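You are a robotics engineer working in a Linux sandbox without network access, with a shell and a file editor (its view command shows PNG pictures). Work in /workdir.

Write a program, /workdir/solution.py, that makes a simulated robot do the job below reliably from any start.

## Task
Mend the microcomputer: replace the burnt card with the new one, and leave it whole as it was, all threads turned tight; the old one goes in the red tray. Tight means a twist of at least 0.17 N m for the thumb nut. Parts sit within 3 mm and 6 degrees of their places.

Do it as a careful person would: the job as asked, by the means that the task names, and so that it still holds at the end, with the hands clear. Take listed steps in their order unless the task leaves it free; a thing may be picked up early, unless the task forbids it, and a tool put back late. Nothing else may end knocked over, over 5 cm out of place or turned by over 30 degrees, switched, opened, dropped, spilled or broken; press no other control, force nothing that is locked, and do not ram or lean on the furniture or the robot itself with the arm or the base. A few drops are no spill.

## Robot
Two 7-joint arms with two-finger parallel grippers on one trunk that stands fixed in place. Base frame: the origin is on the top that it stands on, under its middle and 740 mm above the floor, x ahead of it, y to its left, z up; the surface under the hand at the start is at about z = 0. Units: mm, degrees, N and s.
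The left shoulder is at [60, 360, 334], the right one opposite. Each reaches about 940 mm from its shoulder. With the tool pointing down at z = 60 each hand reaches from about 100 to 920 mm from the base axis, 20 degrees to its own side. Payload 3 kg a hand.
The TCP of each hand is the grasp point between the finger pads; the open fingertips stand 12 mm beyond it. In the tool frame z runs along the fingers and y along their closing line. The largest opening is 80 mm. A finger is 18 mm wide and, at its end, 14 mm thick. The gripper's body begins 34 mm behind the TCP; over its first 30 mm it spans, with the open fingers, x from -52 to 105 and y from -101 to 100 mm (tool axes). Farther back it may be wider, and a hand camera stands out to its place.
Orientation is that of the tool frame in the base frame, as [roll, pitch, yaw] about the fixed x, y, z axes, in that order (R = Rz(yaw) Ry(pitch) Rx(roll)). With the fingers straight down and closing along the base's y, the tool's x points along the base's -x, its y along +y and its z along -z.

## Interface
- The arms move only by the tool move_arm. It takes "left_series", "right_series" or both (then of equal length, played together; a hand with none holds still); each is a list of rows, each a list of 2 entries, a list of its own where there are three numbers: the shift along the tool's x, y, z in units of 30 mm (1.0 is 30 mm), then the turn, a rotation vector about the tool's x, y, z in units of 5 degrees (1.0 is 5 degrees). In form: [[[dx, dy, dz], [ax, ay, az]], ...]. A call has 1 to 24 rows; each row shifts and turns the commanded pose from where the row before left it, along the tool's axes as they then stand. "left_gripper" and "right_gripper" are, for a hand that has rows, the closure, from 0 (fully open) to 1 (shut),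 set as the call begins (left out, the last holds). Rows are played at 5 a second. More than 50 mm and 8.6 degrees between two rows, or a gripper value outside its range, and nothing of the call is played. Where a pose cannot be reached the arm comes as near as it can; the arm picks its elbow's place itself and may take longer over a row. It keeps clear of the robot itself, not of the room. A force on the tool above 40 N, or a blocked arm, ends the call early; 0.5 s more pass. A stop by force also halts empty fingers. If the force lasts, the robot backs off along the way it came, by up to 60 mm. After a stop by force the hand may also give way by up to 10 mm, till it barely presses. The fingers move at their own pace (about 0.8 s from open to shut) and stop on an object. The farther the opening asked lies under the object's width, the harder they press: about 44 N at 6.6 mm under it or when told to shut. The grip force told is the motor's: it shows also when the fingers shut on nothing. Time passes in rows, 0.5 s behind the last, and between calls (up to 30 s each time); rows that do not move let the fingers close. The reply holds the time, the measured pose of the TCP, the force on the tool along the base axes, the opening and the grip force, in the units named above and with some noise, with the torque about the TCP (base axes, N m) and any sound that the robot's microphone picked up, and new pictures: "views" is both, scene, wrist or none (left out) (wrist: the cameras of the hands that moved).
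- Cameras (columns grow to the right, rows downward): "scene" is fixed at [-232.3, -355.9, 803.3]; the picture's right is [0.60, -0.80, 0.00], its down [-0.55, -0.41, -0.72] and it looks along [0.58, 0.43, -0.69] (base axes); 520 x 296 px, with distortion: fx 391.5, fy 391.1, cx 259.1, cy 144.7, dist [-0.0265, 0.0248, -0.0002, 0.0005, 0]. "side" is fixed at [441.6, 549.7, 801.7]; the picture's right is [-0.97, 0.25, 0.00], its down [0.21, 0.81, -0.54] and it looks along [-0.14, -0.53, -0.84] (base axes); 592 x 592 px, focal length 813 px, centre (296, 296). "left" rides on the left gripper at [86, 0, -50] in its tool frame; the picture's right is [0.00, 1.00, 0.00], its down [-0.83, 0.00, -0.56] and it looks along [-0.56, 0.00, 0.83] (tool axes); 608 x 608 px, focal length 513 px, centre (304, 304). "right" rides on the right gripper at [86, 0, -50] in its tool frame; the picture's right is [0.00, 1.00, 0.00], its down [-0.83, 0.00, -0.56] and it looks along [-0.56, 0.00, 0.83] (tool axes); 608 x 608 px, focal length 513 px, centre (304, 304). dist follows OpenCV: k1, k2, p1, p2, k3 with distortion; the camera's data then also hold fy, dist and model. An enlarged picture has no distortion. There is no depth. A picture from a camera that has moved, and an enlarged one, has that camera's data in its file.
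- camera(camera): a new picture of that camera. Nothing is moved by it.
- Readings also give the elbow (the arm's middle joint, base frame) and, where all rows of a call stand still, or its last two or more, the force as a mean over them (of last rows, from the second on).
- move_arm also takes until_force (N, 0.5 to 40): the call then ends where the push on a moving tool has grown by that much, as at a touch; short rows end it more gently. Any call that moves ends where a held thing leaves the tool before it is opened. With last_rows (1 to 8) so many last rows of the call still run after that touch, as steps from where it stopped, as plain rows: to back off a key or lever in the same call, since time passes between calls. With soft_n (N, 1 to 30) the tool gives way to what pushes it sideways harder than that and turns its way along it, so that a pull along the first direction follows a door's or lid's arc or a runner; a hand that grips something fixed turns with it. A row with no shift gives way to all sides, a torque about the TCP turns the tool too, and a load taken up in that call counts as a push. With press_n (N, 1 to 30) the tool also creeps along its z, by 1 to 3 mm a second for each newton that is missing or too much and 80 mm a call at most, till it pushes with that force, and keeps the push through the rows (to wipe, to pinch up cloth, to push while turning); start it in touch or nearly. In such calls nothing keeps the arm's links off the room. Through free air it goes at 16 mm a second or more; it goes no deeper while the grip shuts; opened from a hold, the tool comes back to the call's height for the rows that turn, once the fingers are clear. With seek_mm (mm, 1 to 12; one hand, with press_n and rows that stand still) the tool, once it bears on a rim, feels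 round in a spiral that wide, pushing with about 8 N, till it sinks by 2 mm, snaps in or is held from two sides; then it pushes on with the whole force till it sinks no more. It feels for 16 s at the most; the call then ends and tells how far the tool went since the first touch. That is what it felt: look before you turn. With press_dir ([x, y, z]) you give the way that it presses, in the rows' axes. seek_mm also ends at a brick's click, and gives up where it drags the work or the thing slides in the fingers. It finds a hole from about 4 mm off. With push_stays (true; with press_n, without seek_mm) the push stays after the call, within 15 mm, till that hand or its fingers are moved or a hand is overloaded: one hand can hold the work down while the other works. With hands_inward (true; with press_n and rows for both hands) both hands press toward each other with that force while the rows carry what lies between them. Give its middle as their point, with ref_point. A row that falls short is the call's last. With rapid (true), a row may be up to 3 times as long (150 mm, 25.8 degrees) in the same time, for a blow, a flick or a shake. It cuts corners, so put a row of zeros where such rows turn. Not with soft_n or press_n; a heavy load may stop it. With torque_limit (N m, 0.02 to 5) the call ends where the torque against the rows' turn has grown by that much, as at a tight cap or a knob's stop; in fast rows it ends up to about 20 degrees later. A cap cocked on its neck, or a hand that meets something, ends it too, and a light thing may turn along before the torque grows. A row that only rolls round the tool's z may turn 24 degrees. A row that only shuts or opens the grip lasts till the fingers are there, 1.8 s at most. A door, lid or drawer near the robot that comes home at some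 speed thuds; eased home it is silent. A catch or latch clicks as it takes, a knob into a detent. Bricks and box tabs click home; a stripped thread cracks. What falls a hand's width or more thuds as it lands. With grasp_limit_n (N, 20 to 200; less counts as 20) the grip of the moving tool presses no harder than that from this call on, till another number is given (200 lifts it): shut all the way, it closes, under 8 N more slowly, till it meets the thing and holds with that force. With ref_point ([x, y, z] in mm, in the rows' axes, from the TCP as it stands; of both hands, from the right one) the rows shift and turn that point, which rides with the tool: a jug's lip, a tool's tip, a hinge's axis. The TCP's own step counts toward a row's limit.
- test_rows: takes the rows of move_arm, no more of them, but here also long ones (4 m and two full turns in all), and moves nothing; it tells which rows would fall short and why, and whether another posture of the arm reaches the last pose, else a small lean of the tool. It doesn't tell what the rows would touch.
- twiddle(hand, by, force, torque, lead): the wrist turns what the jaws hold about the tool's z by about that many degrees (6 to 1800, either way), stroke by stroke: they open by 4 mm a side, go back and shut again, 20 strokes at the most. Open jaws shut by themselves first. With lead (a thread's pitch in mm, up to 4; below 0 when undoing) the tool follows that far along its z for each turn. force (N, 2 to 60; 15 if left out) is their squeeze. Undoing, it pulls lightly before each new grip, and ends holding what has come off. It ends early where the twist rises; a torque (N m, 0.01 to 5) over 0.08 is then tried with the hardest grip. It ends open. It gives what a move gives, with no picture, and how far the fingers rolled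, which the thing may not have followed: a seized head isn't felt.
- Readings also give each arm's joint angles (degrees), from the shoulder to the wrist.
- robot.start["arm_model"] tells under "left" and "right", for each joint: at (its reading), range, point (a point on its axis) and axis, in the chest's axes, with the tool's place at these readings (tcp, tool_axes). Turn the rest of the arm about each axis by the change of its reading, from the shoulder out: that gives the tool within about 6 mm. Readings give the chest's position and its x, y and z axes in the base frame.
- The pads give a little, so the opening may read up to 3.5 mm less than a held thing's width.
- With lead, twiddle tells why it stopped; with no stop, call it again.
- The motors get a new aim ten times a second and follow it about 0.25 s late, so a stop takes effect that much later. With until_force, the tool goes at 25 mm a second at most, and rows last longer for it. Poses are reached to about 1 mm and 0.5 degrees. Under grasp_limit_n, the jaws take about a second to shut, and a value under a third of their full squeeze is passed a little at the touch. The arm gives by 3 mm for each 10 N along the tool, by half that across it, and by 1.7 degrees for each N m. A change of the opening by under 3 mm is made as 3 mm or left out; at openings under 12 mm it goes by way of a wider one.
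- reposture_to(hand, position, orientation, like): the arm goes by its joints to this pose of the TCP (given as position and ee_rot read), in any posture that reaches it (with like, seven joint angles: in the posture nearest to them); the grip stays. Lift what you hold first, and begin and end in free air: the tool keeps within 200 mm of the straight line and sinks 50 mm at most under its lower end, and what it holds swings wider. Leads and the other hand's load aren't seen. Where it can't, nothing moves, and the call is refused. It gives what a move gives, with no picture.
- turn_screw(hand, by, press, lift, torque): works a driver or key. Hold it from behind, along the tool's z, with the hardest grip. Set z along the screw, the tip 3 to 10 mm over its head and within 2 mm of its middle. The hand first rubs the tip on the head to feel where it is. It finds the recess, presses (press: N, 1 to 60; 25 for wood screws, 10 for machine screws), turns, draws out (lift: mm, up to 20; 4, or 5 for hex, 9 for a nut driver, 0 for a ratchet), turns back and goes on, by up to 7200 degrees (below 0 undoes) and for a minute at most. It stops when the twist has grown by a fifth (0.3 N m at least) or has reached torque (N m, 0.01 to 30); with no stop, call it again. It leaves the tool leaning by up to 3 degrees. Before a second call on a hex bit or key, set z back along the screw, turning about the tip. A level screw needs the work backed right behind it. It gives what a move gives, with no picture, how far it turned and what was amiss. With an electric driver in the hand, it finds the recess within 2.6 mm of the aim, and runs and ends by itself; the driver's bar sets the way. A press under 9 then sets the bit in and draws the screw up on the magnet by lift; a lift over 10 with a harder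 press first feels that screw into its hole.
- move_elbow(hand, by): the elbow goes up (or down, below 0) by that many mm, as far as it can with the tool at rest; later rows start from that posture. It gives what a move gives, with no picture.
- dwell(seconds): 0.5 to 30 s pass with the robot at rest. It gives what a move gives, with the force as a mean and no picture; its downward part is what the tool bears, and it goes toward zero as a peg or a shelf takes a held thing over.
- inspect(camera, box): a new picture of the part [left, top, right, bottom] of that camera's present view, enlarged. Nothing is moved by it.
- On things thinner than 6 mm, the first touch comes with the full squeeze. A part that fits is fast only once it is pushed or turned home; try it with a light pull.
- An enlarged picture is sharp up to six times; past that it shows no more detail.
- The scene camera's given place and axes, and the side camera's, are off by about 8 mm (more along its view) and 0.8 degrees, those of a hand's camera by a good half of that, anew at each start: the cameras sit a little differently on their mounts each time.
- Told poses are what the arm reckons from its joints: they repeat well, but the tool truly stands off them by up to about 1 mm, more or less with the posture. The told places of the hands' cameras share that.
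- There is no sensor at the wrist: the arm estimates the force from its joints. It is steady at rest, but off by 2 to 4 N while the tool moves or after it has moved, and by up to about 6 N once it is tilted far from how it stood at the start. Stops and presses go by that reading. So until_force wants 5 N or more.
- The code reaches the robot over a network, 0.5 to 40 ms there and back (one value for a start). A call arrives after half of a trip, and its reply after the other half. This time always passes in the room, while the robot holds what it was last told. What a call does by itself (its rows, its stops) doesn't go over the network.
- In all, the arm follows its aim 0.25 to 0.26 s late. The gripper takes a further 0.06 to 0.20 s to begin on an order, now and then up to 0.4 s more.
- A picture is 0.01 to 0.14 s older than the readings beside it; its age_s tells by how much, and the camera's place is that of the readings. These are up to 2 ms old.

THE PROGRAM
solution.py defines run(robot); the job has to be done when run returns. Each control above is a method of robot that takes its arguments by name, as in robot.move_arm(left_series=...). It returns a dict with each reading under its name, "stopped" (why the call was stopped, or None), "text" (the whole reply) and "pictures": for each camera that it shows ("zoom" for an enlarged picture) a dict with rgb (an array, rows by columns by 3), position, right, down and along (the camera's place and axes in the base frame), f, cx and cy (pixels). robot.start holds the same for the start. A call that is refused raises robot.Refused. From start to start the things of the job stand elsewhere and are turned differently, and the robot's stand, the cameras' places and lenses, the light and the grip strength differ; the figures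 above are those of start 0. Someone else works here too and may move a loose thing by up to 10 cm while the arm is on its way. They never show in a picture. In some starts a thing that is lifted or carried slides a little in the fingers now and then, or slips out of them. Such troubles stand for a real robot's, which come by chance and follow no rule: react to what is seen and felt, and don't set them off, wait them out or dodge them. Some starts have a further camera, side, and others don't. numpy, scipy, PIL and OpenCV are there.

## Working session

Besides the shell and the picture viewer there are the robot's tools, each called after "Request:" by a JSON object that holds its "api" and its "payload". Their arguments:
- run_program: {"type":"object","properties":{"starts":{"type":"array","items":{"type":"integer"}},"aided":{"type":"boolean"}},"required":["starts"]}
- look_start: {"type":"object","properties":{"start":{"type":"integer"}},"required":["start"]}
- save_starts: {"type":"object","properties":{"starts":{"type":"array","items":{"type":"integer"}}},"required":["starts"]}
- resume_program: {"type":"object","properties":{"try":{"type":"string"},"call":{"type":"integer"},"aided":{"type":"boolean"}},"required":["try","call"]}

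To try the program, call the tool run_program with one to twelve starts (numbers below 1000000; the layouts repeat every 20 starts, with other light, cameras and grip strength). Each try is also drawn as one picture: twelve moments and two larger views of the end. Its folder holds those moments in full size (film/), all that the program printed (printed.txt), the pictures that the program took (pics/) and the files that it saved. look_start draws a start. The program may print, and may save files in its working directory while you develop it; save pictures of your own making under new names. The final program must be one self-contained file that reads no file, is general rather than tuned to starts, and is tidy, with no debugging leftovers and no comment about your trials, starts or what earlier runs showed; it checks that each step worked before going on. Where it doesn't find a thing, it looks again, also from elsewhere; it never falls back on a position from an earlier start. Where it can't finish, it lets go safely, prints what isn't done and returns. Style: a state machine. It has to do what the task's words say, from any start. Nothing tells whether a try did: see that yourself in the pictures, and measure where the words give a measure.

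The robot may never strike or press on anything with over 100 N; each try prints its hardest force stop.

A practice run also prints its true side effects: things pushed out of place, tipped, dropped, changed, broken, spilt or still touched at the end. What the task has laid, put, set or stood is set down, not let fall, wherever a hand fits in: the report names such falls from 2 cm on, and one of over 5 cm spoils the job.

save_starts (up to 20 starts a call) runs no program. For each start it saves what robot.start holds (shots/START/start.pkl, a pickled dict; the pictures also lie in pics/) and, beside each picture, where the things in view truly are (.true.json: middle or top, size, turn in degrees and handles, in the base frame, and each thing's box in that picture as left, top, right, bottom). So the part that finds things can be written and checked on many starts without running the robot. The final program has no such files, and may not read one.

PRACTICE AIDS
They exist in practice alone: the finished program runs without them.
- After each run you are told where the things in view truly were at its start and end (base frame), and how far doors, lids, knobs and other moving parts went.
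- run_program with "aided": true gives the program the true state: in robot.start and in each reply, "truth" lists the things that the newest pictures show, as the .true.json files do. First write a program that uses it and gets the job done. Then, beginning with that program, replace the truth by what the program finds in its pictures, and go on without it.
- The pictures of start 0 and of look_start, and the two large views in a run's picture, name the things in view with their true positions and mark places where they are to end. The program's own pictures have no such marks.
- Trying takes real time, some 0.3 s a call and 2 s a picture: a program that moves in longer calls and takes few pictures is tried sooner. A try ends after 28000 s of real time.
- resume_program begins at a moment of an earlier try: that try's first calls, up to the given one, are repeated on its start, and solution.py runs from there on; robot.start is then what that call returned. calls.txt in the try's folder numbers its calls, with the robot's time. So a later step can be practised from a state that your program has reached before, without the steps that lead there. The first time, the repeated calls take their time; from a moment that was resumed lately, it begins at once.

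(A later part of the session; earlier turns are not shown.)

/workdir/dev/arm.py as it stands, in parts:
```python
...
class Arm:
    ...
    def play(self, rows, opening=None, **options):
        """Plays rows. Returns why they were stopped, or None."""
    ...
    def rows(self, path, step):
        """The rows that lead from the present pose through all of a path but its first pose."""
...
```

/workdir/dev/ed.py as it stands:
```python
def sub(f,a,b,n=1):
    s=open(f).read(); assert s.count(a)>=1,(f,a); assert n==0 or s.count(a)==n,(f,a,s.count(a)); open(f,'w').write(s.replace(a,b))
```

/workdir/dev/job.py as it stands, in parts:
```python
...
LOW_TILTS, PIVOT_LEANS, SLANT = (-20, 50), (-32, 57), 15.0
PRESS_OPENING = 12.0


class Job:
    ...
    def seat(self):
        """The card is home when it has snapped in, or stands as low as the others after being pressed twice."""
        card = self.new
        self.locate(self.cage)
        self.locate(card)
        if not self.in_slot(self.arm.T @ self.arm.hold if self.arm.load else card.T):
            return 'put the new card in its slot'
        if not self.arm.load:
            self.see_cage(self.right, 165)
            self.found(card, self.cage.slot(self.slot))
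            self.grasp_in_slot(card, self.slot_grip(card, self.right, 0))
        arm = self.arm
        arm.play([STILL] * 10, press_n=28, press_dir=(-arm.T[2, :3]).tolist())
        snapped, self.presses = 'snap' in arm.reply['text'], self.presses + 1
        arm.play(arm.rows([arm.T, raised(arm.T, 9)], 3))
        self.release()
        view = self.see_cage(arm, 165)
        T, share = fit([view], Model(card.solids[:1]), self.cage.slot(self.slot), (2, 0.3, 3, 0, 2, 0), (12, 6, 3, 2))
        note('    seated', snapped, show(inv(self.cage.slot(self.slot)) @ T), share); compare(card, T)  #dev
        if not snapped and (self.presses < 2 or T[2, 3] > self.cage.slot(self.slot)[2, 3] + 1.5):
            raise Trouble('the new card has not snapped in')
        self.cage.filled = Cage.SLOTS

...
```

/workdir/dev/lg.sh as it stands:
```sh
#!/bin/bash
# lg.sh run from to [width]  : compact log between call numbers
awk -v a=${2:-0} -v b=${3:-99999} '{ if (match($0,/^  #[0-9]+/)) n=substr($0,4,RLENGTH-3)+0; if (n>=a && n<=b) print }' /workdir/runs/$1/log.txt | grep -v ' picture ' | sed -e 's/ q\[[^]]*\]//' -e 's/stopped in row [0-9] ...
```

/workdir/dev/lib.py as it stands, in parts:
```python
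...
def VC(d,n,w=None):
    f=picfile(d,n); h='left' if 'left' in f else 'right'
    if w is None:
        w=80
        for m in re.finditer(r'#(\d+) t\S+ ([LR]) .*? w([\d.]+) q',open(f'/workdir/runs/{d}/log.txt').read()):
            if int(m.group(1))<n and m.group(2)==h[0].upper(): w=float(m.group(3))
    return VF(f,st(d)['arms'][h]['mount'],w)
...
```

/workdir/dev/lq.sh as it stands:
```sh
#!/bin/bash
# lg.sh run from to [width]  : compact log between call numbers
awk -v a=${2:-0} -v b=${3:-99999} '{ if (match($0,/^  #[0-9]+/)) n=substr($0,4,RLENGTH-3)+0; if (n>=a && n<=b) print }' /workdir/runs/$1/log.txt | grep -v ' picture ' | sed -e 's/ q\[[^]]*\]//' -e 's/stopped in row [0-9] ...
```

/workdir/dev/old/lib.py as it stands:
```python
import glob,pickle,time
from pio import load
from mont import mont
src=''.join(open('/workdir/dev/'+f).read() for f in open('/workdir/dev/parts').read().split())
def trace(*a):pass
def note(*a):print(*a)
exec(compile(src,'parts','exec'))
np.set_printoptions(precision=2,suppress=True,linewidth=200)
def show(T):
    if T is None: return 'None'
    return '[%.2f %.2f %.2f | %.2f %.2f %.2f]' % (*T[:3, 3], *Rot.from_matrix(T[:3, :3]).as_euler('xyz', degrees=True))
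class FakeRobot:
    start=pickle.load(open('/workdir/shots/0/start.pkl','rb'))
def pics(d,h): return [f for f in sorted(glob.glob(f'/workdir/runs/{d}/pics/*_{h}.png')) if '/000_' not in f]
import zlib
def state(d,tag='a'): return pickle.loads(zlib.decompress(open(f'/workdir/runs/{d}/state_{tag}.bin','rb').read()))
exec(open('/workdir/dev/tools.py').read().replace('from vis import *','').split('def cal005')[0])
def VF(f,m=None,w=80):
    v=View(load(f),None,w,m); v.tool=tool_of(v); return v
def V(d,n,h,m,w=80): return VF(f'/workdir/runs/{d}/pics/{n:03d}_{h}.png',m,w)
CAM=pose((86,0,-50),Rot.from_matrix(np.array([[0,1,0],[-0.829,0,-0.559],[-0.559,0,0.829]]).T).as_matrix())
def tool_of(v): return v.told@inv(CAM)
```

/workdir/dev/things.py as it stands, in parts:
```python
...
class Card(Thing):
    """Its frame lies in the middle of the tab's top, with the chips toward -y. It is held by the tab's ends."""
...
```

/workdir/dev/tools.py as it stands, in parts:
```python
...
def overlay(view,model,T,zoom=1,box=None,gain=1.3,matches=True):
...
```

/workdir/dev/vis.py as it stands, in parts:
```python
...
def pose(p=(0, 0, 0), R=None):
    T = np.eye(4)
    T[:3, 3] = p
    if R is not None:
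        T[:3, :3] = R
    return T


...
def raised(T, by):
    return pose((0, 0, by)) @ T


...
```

```bash
cd /workdir/dev && ./lq.sh 026_start115 0 400 190 | sed 's/hardest press.*//' | head -70
```

```text
#0 t0.0 L __init__<__init__<develop p[567.8 220.2 290.0] y0.0 F[0.0, 0.0, 0.0] T0.0 w79.9 
#0 t0.0 R __init__<__init__<develop p[543.1 -358.7 312.8] y0.0 F[0.0, 0.0, 0.0] T0.0 w79.9 
STATE put the new card in its slot call 321
spot [404 580 0 | 0 0 -60]
#322 t589.6 L travel<touch_bench<pivot p[404.7 579.5 114.2] y-60.5 F[1.8, 0.0, -1.1] T0.14 w35.0 
#323 t590.6 L raise_elbow<travel<touch_bench p[404.1 578.8 113.4] y-60.3 F[1.4, 1.4, -1.1] T0.15 w35.0 left hand out of reach, approached as far as the arm can: row 1 | 
#324 t591.7 L go<descend<travel p[404.4 580.4 99.9] y-59.9 F[1.2, 2.2, 0.8] T0.21 w35.0 
#325 t593.0 L feel<lower<touch_bench p[404.0 580.5 80.1] y-59.8 F[4.1, 1.8, 1.3] T0.5 w35.0 
#326 t596.3 L feel<lower<touch_bench p[403.7 580.9 67.3] y-60.0 F[1.7, 2.3, 3.7] T0.3 w35.0 
#327 t597.0 L pivot<fetch<insert p[403.7 580.9 67.3] y-60.1 F[1.8, 2.5, 3.2] T0.31 w35.3 
#328 t602.3 L feel<pivot<fetch p[432.5 531.2 52.3] y-60.1 F[1.4, 1.1, 1.2] T0.23 w35.3 
#329 t606.8 L feel<pivot<fetch p[456.0 489.4 40.0] y-60.1 F[2.1, 2.9, 1.4] T0.23 w35.3 
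#330 t608.0 L shut<pivot<fetch p[456.1 489.2 39.6] y-60.1 F[2.2, 3.6, 4.5] T0.27 w35.0 
#331 t609.8 L go<pivot<fetch p[456.3 489.1 68.9] y-60.2 F[2.3, 1.3, -1.4] T0.32 w35.0 
hold [7.35 -0.25 6.45 | 165.86 0.46 89.53] lean 14.1 share 0.93
TRUE new card [438.3 520.4  50.7] err [ 0.3  0.4 -0.3] yaw 29.6/-60.0 tilt 50.8/51
routes [ 401.  416.  444. 1127. 1116. 1025.  416.  418.  418.  420.  432. 1197. 1225. 1059.  418.  419.  421.]
#333 t612.8 L go<rise<travel p[455.7 489.6 360.8] y-60.1 F[2.9, 1.9, -0.5] T0.41 w35.0 
#334 t618.2 L travel<insert p[262.0 27.5 212.0] y-85.5 F[0.3, 0.2, 1.8] T-0.05 w35.0 
#335 t619.5 L travel<insert p[179.6 -5.2 200.4] y-89.8 F[1.8, 1.2, 1.4] T-0.09 w35.0 
#336 t621.0 L raise_elbow<travel<insert p[180.3 -5.8 201.2] y-89.8 F[0.2, -0.6, 0.2] T0.0 w35.0 left hand out of reach, approached as far as the arm can: row 1 | 
#337 t621.9 L go<descend<travel p[179.9 -5.5 195.0] y-89.8 F[2.5, 1.9, 2.1] T0.07 w35.0 
#339 t625.2 L go<descend<insert p[180.0 -6.2 154.7] y-90.2 F[0.5, -2.5, 0.3] T0.01 w35.0 
hold [7.51 0.11 6.46 | 165.78 0.53 89.80] lean 14.2 share 0.93
TRUE new card [180.1   2.5 115.2] err [ 0.1 -0.5 -0.8] yaw -0.1/-90.0 tilt 0.2/0
#342 t627.2 L go<settle<insert p[180.0 -6.3 152.5] y-89.7 F[1.3, 0.2, 1.4] T-0.04 w35.0 
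#343 t627.9 L go<settle<insert p[179.1 -5.5 149.0] y-89.7 F[1.5, 0.7, 2.1] T0.07 w35.0 
#344 t628.6 L go<settle<insert p[180.1 -6.3 146.9] y-89.7 F[-1.0, 1.1, 1.6] T-0.06 w35.0 
#345 t633.8 L feel<insert p[179.7 -6.7 105.6] y-89.6 F[0.3, -0.3, 3.9] T0.0 w35.0 
STATE press the new card home call 345
#346 t636.3 L seat p[179.5 -6.5 104.3] y-89.7 F[-3.1, 7.8, 27.9] T0.03 w35.0 heard: snap | 
#347 t637.4 L seat p[179.7 -6.1 104.4] y-89.6 F[0.3, 0.5, 2.5] T-0.06 w35.0 
TRUE new card [179.7   2.8  65. ] err [ 0.7 -0.2 -1. ] yaw 0.4/-90.0 tilt 0.0/0
#348 t638.3 L open<release<seat p[179.7 -6.1 104.3] y-89.6 F[0.6, 0.3, 2.8] T-0.05 w50.0 
#349 t639.4 L go<release<seat p[179.9 -17.2 148.1] y-89.6 F[1.0, 0.0, -0.8] T-0.12 w50.0 
#350 t640.1 L go<rise<travel p[179.9 -17.3 150.5] y-89.6 F[2.1, 1.1, 1.9] T-0.05 w50.0 
#351 t641.2 L travel<see_cage<seat p[180.0 -10.4 164.9] y-89.8 F[1.3, -0.1, -1.2] T-0.21 w50.0 
seated True [0 0.36 0.57 | 0 0.10 0] 1.0
TRUE new card [179.4   3.1  66.2] err [0.4 0.1 0.2] yaw 0.4/-90.0 tilt 0.1/0
STATE put the lid on call 352
grip left 1.8 tight 0 [436.35 338.84 17.13 | 180 0 105.04]
#353 t643.2 L travel<see_cage<close p[179.3 -11.3 165.1] y-89.3 F[1.3, -0.7, 0.2] T-0.21 w50.0 
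grip left 1.8 tight 0 [436.35 338.84 17.13 | 180 0 105.04]
routes [ 374.  379.  345. 1091. 1063.  441.  379.  378.  380.  379.  406. 1322. 1333. 1084.  379.  382.  381.]
#355 t648.9 L travel<take<fetch p[438.0 338.4 149.1] y-75.1 F[-1.8, -1.0, 2.1] T-0.12 w34.0 
#356 t650.4 L go<travel<take p[435.9 338.5 62.3] y-75.1 F[-0.9, 0.9, 1.4] T-0.08 w34.0 
#358 t651.6 L go<grasp<take p[437.7 334.3 51.6] y-75.5 F[0.5, 3.1, -0.9] T-0.25 w34.0 
#359 t653.3 L feel<grasp<take p[438.2 335.0 24.0] y-75.5 F[0.3, 0.1, 0.8] T-0.12 w34.0 
#360 t654.9 L feel<grasp<take p[436.6 335.5 17.4] y-75.8 F[2.0, -0.3, 1.3] T-0.13 w34.0 
#361 t656.2 L shut<grasp<take p[436.7 335.5 17.4] y-75.8 F[0.5, -1.4, 0.8] T-0.1 w13.9 
#362 t658.1 L feel<lift<take p[437.0 335.5 33.7] y-75.8 F[-0.3, -1.5, -0.9] T-0.2 w13.9 
hold [-0.74 -0.15 15.72 | 179.76 0.24 89.87] lean 0.2 share 0.98
routes [ 392.  396.  377. 1153. 1180.  416.  396.  396.  396.  398.  421. 1329. 1342. 1069.  398.  399.  400.]
#364 t659.0 L go<rise<travel p[436.4 335.2 57.8] y-75.8 F[2.0, -0.5, 0.0] T-0.09 w13.9 
#365 t665.1 L travel<close p[268.4 68.7 230.9] y-89.6 F[-1.6, 1.4, -1.2] T-0.03 w13.9 
#366 t666.8 L travel<close p[181.9 -10.5 161.4] y-89.6 F[0.7, 0.5, -1.1] T-0.12 w13.9 
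Traceback (most recent call last):
File "solution.py", line 2084, in develop
job.run(d['state'])
~~~~~~~^^^^^^^^^^^^
File "solution.py", line 1238, in run
state = action(*things) or (names + [None])[names.index(state) + 1]
~~~~~~^^^^^^^^^
File "solution.py", line 1898, in close
self.travel(raised(self.cage.last, 30) @ inv(arm.hold))
~~~~~~~~~~~^^^^^^^^^^^^^^^^^^^^^^^^^^^^^^^^^^^^^^^^^^^^
File "solution.py", line 1311, in travel
arm.descend(goal) if arm.load else arm.go(goal, 20)
~~~~~~~~~~~^^^^^^
File "solution.py", line 609, in descend
```

```bash
cd /workdir/dev && ./py <<'EOF'
from ed import sub
sub('job.py','''        arm.play(arm.rows([arm.T, raised(arm.T, 9)], 3))
''','''        arm.play(arm.rows([arm.T, raised(arm.T, GIVE * max(arm.force[2], 0))], 3))
''')
sub('job.py','''PRESS_OPENING = 12.0
''','''PRESS_OPENING, GIVE = 12.0, 0.3
''')
EOF
for s in 115 116 117 118 127 129; do echo == $s; grep -n -E "TROUBLE|STATE" ../runs/025_start$s/log.txt | grep -B1 -A1 TROUBLE | cut -c1-150 | head -24; done
```

```text
== 115
370:STATE put the new card in its slot call 206
576:TROUBLE put the new card in its slot the new card cannot be got into a good grip
594:STATE put the new card in its slot call 321
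776:TROUBLE put the new card in its slot the new card cannot be got into a good grip
785:STATE put the new card in its slot call 398
899:TROUBLE put the new card in its slot the new card cannot be got into a good grip
905:STATE put the new card in its slot call 476
1011:TROUBLE put the new card in its slot the new card cannot be got into a good grip
1027:STATE put the new card in its slot call 552
1136:TROUBLE put the new card in its slot the new card cannot be got into a good grip
1142:STATE put the new card in its slot call 629
1252:TROUBLE put the new card in its slot the new card cannot be got into a good grip
1258:STATE put the new card in its slot call 705
1370:TROUBLE put the new card in its slot the new card cannot be got into a good grip
1376:STATE put the new card in its slot call 785
1484:TROUBLE put the new card in its slot the new card cannot be got into a good grip
1490:STATE put the new card in its slot call 860
1599:TROUBLE put the new card in its slot the new card cannot be got into a good grip
1608:STATE put the new card in its slot call 937
1694:STATE press the new card home call 975
1718:TROUBLE press the new card home the new card has not snapped in
1720:STATE press the new card home call 982
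--
2023:STATE tighten the left nut call 1134
== 116
325:STATE put the new card in its slot call 198
408:TROUBLE put the new card in its slot the new card does not go into its slot
433:STATE put the new card in its slot call 229
471:STATE press the new card home call 240
493:TROUBLE press the new card home the new card has not snapped in
495:STATE press the new card home call 248
496:STATE put the new card in its slot call 248
569:TROUBLE put the new card in its slot the new card does not go into its slot
594:STATE put the new card in its slot call 271
--
654:STATE put the lid on call 289
697:TROUBLE put the lid on the lid slipped out of the fingers
699:STATE put the lid on call 308
--
909:STATE set the left nut on its stud call 414
932:TROUBLE set the left nut on its stud the left nut slipped out of the fingers
934:STATE set the left nut on its stud call 431
== 117
495:STATE tighten the right nut call 282
600:TROUBLE tighten the right nut the right nut is not tight yet
603:STATE tighten the right nut call 345
== 118
448:STATE put the lid on call 245
481:TROUBLE put the lid on the lid has moved
484:STATE put the lid on call 257
514:TROUBLE put the lid on the lid has moved
517:STATE put the lid on call 265
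== 127
108:STATE put the right nut aside call 70
120:TROUBLE put the right nut aside the right nut is not where it was
123:STATE put the right nut aside call 80
--
491:STATE set the right nut on its stud call 267
497:TROUBLE set the right nut on its stud the right nut is not where it was
500:STATE set the right nut on its stud call 272
== 129
333:STATE put the new card in its slot call 198
364:TROUBLE put the new card in its slot the new card slipped out of the fingers
365:STATE put the new card in its slot call 218
382:TROUBLE put the new card in its slot the fingers missed the new card
384:STATE put the new card in its slot call 229
420:TROUBLE put the new card in its slot the fingers missed the new card
422:STATE put the new card in its slot call 256
470:TROUBLE put the new card in its slot the fingers missed the new card
472:STATE put the new card in its slot call 293
528:TROUBLE put the new card in its slot the fingers missed the new card
530:STATE put the new card in its slot call 336
555:TROUBLE put the new card in its slot the new card is not where it was
557:STATE put the new card in its slot call 354
577:TROUBLE put the new card in its slot the fingers missed the new card
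579:STATE put the new card in its slot call 367
628:TROUBLE put the new card in its slot the fingers missed the new card
630:STATE put the new card in its slot call 404
649:TROUBLE put the new card in its slot the fingers missed the new card
651:STATE put the new card in its slot call 416
669:TROUBLE put the new card in its slot the fingers missed the new card
671:STATE put the new card in its slot call 428
711:TROUBLE put the new card in its slot the fingers missed the new card
713:STATE put the new card in its slot call 459
765:TROUBLE put the new card in its slot the fingers missed the new card
```

```bash
cd /workdir/dev && ./lq.sh 025_start116 198 289 150 | grep -v -E "routes|examine"
```

```text
AT burnt card [ 322.5 -117.9    6.4] yaw -16.8 tilt 86.1
STATE put the new card in its slot call 198
#199 t352.3 L travel<withdraw<use p[279.1 89.1 360.4] y-89.2 F[-0.9, -1.8, -0.1] T-0.03 w80.0 
#200 t354.4 L swing<stand_by<withdraw p[439.9 360.3 400.0] y-0.1 F[0.6, -0.5, 1.7] T0.0 w80.0 
#201 t357.5 L swing<stand_by<withdraw p[111.2 948.3 400.0] y85.0 F[0.2, -0.3, -0.1] T-0.08 w80.0 
#202 t360.8 R swing<use<insert p[439.9 -359.6 400.3] y0.1 F[-1.4, -1.7, -0.3] T-0.12 w35.7 
#203 t363.3 R swing<use<insert p[278.8 90.9 359.8] y90.4 F[-1.1, -1.6, -0.3] T-0.04 w35.7 
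#204 t365.0 R travel<views_of<locate p[175.7 147.8 212.7] y119.8 F[-0.3, -1.6, -0.3] T-0.09 w80.0 
#206 t367.3 R travel<views_of<locate p[197.5 184.7 212.1] y180.3 F[-0.8, -0.9, -0.1] T-0.04 w80.0 
AT new card [152.1 183.7  40.4] yaw 8.9 tilt 0.0
grip right 8.9 tight 0 [152.36 181.90 77.97 | 180 10 -81.14]
#208 t373.6 R travel<take<fetch p[153.1 174.3 149.7] y98.2 F[-1.1, 1.3, -1.1] T0.01 w50.2 
#209 t374.6 R go<travel<take p[153.6 174.3 123.1] y99.1 F[-1.3, -0.3, 0.4] T0.0 w50.2 
AT new card [152.1 183.3  39.9] yaw 8.9 tilt 0.0
#211 t375.6 R go<grasp<take p[153.8 176.1 111.0] y99.0 F[-0.4, -1.3, 0.4] T0.02 w50.2 
#212 t377.3 R feel<grasp<take p[152.5 179.2 83.6] y99.0 F[-1.2, -0.5, 0.3] T-0.01 w50.2 
#213 t378.8 R feel<grasp<take p[151.7 181.7 77.2] y99.1 F[-1.0, -0.8, 0.0] T-0.05 w50.2 
#214 t379.9 R shut<grasp<take p[151.8 181.7 77.2] y99.1 F[-1.1, -0.6, 0.2] T-0.08 w35.1 
#215 t384.1 R feel<lift<take p[152.2 181.6 122.9] y99.1 F[-1.1, -0.2, -0.9] T-0.17 w35.1 
hold [-1.25 -0.06 2.27 | 171.02 -0.11 -89.80] lean -9.0 share 0.80
AT new card [152.  183.6  85.9] yaw 8.9 tilt 0.7
#217 t385.4 R go<rise<travel p[151.9 181.2 140.8] y99.1 F[-0.2, -0.6, -1.3] T-0.03 w35.1 
#218 t387.5 R travel<insert p[279.5 102.1 199.0] y90.5 F[-0.4, -0.3, -1.4] T-0.05 w34.8 
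#219 t388.4 R go<descend<travel p[278.4 102.4 192.1] y90.5 F[-0.3, -1.5, 0.0] T-0.17 w34.8 
AT cage [279.3  89.2  58. ] yaw 0.2 tilt 0.0
#221 t390.7 R go<descend<insert p[279.7 100.8 152.8] y90.1 F[-1.3, -0.9, -0.9] T0.0 w34.8 
hold [0.96 -0.49 6.76 | 177.85 -1.61 -91.21] lean -2.2 share 0.78
AT new card [279.5 105.3 111.3] yaw 1.5 tilt 7.2
AT cage [279.3  89.   58. ] yaw 0.2 tilt 0.0
#224 t392.1 R go<settle<insert p[278.7 104.5 154.7] y88.7 F[-0.9, -0.5, -1.3] T-0.14 w34.8 
#225 t392.9 R go<settle<insert p[278.5 103.0 151.2] y89.2 F[-0.7, -0.5, -0.4] T-0.07 w34.8 
#226 t393.6 R go<settle<insert p[278.0 104.7 149.0] y89.2 F[-0.9, -0.7, -0.8] T0.0 w34.8 
#227 t395.2 R feel<insert p[279.0 104.4 145.2] y89.2 F[-1.5, -0.6, -0.5] T-0.06 w34.8 TOUCH
TROUBLE put the new card in its slot the new card does not go into its slot
#228 t399.3 R feel<lift<back_off p[279.2 104.4 189.7] y89.2 F[0.0, -0.1, -0.8] T0.02 w34.8 
hold [-1.92 0.29 8.68 | 176.43 -1.85 -91.73] lean -3.6 share 0.77
AT new card [278.9 105.7 146.1] yaw 1.0 tilt 1.6
STATE put the new card in its slot call 229
#230 t400.7 R go<rise<travel p[278.8 104.5 206.0] y89.2 F[-0.7, -1.1, -0.8] T-0.09 w34.8 
#231 t401.4 R travel<insert p[279.0 100.5 206.9] y88.3 F[-1.0, -0.7, -0.6] T0.02 w34.8 
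#232 t402.4 R go<descend<travel p[279.2 100.8 198.1] y88.2 F[-1.3, -0.5, -0.1] T0.0 w34.8 
AT cage [279.4  89.2  58. ] yaw 0.2 tilt 0.0
#234 t404.6 R go<descend<insert p[279.5 100.0 158.9] y88.3 F[-0.5, 0.5, -0.4] T-0.14 w34.8 
hold [-1.70 -0.11 9.14 | 176.49 -1.94 -91.48] lean -3.6 share 0.79
AT new card [279.9 102.4 114.9] yaw -0.1 tilt 0.2
AT cage [279.2  89.   58. ] yaw 0.2 tilt 0.0
#237 t406.1 R go<settle<insert p[278.5 101.1 157.2] y88.8 F[-1.3, -0.3, -1.1] T-0.1 w34.8 
#238 t406.8 R go<settle<insert p[279.5 100.7 153.1] y88.3 F[-1.3, 0.3, -1.3] T-0.11 w34.8 
#239 t407.5 R go<settle<insert p[278.5 101.5 152.1] y88.8 F[-0.9, -1.2, -0.5] T-0.17 w34.8 
#240 t413.0 R feel<insert p[277.9 100.4 106.2] y88.5 F[0.2, -4.6, 1.9] T0.11 w34.8 TOUCH
STATE press the new card home call 240
#241 t415.6 R seat p[278.6 102.0 99.2] y88.7 F[-3.4, -10.2, 26.8] T0.11 w34.8 
#242 t416.7 R seat p[278.4 101.9 99.1] y88.7 F[0.2, -2.3, 8.4] T-0.09 w34.8 
AT new card [278.9 104.3  55.1] yaw 0.3 tilt 0.0
#243 t418.0 R open<release<seat p[278.3 101.8 98.9] y88.7 F[-1.1, -0.7, 0.2] T-0.1 w49.9 
#244 t419.3 R go<release<seat p[276.4 97.8 141.4] y88.7 F[-0.9, -0.2, -1.2] T-0.06 w49.9 
#245 t420.0 R go<rise<travel p[276.5 97.9 149.3] y88.7 F[-0.8, 0.1, -1.0] T-0.02 w49.9 
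#246 t420.8 R travel<see_cage<seat p[279.0 89.1 165.8] y90.1 F[-1.2, -0.2, -0.7] T-0.05 w49.9 
AT cage [279.6  89.   58. ] yaw 0.2 tilt 0.0
seated False [-0.80 -0.20 -1.64 | 0 -3.60 0] 0.5081967213114754
AT new card [281.  102.8  64. ] yaw 0.2 tilt 3.6
TROUBLE press the new card home the new card has not snapped in
#248 t423.8 R feel<back_off p[279.1 89.0 210.7] y90.1 F[-0.3, 0.1, -2.0] T-0.02 w49.9 
STATE press the new card home call 248
STATE put the new card in its slot call 248
grip right 71.5 tight 69 [278.85 106.96 92.58 | 180 -15 -89.72]
#249 t425.2 R travel<take<fetch p[279.6 118.7 150.3] y89.9 F[-0.1, -0.1, 0.4] T-0.03 w49.9 
#250 t425.9 R go<travel<take p[277.9 119.0 135.7] y90.5 F[-0.8, -0.1, 0.5] T-0.13 w49.9 
AT new card [277.9 103.5  56.2] yaw -0.2 tilt 3.6
#252 t426.8 R go<grasp<take p[280.5 114.4 127.6] y90.1 F[-1.1, -0.9, -0.8] T-0.01 w49.9 
#253 t428.5 R feel<grasp<take p[278.2 109.6 99.1] y89.6 F[-0.5, 0.2, 0.4] T-0.1 w49.9 
#254 t430.0 R feel<grasp<take p[279.7 107.1 93.3] y90.1 F[-0.7, 0.0, -0.4] T0.02 w49.9 
#255 t431.6 R shut<grasp<take p[282.5 107.4 94.4] y89.9 F[6.9, 0.8, 1.7] T0.0 w35.7 
#256 t432.5 R feel<lift<take p[280.8 104.8 96.0] y89.7 F[7.5, 2.2, 2.5] T-0.2 w35.7 
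#257 t436.6 R feel<lift<take p[277.9 104.6 139.6] y90.0 F[-0.1, -0.5, -1.4] T-0.08 w35.7 
hold [0.54 -1.72 2.76 | -175.59 -1.87 -91.05] lean 4.4 share 0.67
AT new card [278.3 100.  102.2] yaw 0.7 tilt 6.2
#259 t438.4 R go<rise<travel p[277.5 104.4 200.0] y89.9 F[-0.5, 0.2, -0.1] T-0.03 w35.7 
#260 t439.5 R travel<insert p[278.4 103.8 201.0] y89.4 F[-1.3, 0.3, -0.8] T-0.08 w35.7 
#261 t440.4 R go<descend<travel p[277.4 104.1 192.5] y89.3 F[0.0, -0.3, -0.4] T-0.11 w35.7 
AT cage [277.1  90.1  58. ] yaw 1.8 tilt 0.0
#263 t442.6 R go<descend<insert p[274.7 105.8 153.5] y90.9 F[-1.8, 0.1, -0.4] T-0.09 w35.7 
hold [-0.27 -0.67 3.01 | -179.51 -0.93 -86.08] lean 0.5 share 0.69
AT new card [276.2 103.6 115.6] yaw -3.1 tilt 3.9
AT cage [276.8  90.   58. ] yaw 1.9 tilt 0.0
#266 t444.3 R go<settle<insert p[275.8 102.8 150.9] y95.4 F[0.2, -0.5, -0.3] T-0.07 w35.7 
#267 t445.0 R go<settle<insert p[275.6 104.0 147.6] y95.9 F[-0.2, -0.5, 0.1] T-0.01 w35.7 
#268 t445.7 R go<settle<insert p[275.8 104.0 144.8] y95.8 F[-0.4, -0.5, 1.0] T-0.03 w35.7 
#269 t447.6 R feel<insert p[276.0 104.4 139.5] y95.9 F[-0.8, 0.0, 0.1] T-0.06 w35.4 TOUCH
TROUBLE put the new card in its slot the new card does not go into its slot
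#270 t451.7 R feel<lift<back_off p[274.9 104.2 184.7] y95.9 F[-0.7, -0.2, -0.7] T-0.13 w35.4 
hold [0.99 -0.17 1.17 | 175.30 0.71 -83.68] lean -4.8 share 0.82
AT new card [276.2 100.1 148.7] yaw -0.4 tilt 5.4
STATE put the new card in its slot call 271
#272 t453.0 R go<rise<travel p[274.9 104.1 199.3] y95.9 F[0.2, -0.1, -1.7] T0.0 w35.4 
#273 t453.7 R travel<insert p[275.9 104.9 199.1] y98.2 F[-1.4, -0.8, -0.5] T-0.08 w35.4 
#274 t454.6 R go<descend<travel p[276.4 104.5 191.3] y98.1 F[-1.0, -0.5, -0.6] T-0.04 w35.4 
AT cage [276.8  90.4  58. ] yaw 1.9 tilt 0.0
#276 t456.9 R go<descend<insert p[275.8 105.2 152.4] y98.2 F[-1.3, 0.3, -1.5] T-0.11 w35.4 
hold [0.29 -0.18 1.51 | 175 0.70 -83.66] lean -5.0 share 0.81
AT new card [276.2 104.9 115.9] yaw 1.8 tilt 0.5
AT cage [276.7  90.3  58. ] yaw 1.9 tilt 0.0
#279 t458.3 R go<settle<insert p[276.7 104.9 148.6] y98.1 F[-1.0, -0.7, -0.1] T-0.11 w35.4 
#280 t459.0 R go<settle<insert p[275.3 104.3 146.4] y98.7 F[-0.9, -1.8, -0.6] T0.01 w35.4 
#281 t459.7 R go<settle<insert p[276.3 104.9 144.0] y98.2 F[-0.9, -1.8, 0.4] T0.03 w35.4 
#282 t464.9 R feel<insert p[276.5 104.5 102.8] y98.2 F[-0.8, -0.8, 4.5] T-0.04 w35.4 
STATE press the new card home call 282
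#283 t467.4 R seat p[276.5 105.0 101.4] y98.0 F[-6.1, -7.4, 29.1] T-0.06 w35.4 heard: snap
#284 t468.5 R seat p[276.3 104.8 101.3] y98.0 F[-1.9, 0.7, 8.3] T-0.01 w35.4 
AT new card [276.5 104.7  64.8] yaw 1.6 tilt 0.0
#285 t470.0 R open<release<seat p[276.3 104.8 101.3] y98.0 F[0.2, 0.2, -0.5] T0.04 w50.5 
#286 t471.1 R go<release<seat p[277.0 99.5 142.3] y98.0 F[-1.1, 0.1, -1.8] T-0.01 w50.5 
#287 t471.9 R go<rise<travel p[276.9 99.4 150.2] y98.0 F[-0.8, -1.3, -0.8] T-0.01 w50.5 
#288 t472.8 R travel<see_cage<seat p[276.8 90.1 164.9] y91.8 F[-0.9, 0.7, -1.2] T-0.01 w50.5 
AT cage [276.9  90.2  58. ] yaw 1.9 tilt 0.0
seated True [-0.01 -0.35 0.49 | 0 -0.01 0] 1.0
AT new card [276.5 103.9  66.1] yaw 1.9 tilt 0.0
STATE put the lid on call 289
grip left 3.1 tight 0 [420.38 372.26 17.52 | 180 0 90.28]
```

```bash
cd /workdir/dev && cat pe.py; ./py <<'EOF'
d='025_start116'
ims=[]
for n,w,hold in ((216,35.1,(-1.25,-0.06,2.27,171.02,-0.11,-89.80)),(222,34.8,(0.96,-0.49,6.76,177.85,-1.61,-91.21)),(235,34.8,(-1.70,-0.11,9.14,176.49,-1.94,-91.48)),(247,50,None)):
    v=VC(d,n)
    if hold:
        H=pose(hold[:3],Rot.from_euler('xyz',hold[3:],degrees=True).as_matrix())
        ims.append(overlay(v,Card.model_in_hand,v.tool@H,box='auto'))
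    else:
        ims.append(np.uint8(v.rgb[...,::-1]))
ims=[cv2.resize(i,(640,int(640*i.shape[0]/i.shape[1]))) for i in ims]
h=max(i.shape[0] for i in ims); ims=[np.pad(i,((0,h-i.shape[0]),(0,0),(0,0))) for i in ims]
cv2.imwrite('/tmp/m.png',np.vstack([np.hstack(ims[:2]),np.hstack(ims[2:])]))
EOF
```

```text
import sys,re
from lib import *
# pe.py run:call ... -> the first picture at/after each call
fs=[]
for a in sys.argv[1:]:
    d,n=a.split(':'); d=d if '_' in d else '%s_start%s'%tuple(d.split('/'))
    calls=[int(m.group(1)) for m in re.finditer(r'#(\d+) picture',open(f'/workdir/runs/{d}/log.txt').read())]
    c=min((c for c in calls if c>=int(n)),default=calls[-1])
    im=cv2.imread(picfile(d,c)); cv2.putText(im,'%s #%d'%(d[-2:],c),(4,26),0,0.9,(0,255,255),2); fs.append(im)
mont(fs,'/tmp/m.png',4 if len(fs)>6 or len(fs)==4 else 3,420 if len(fs)>6 else 500)
```

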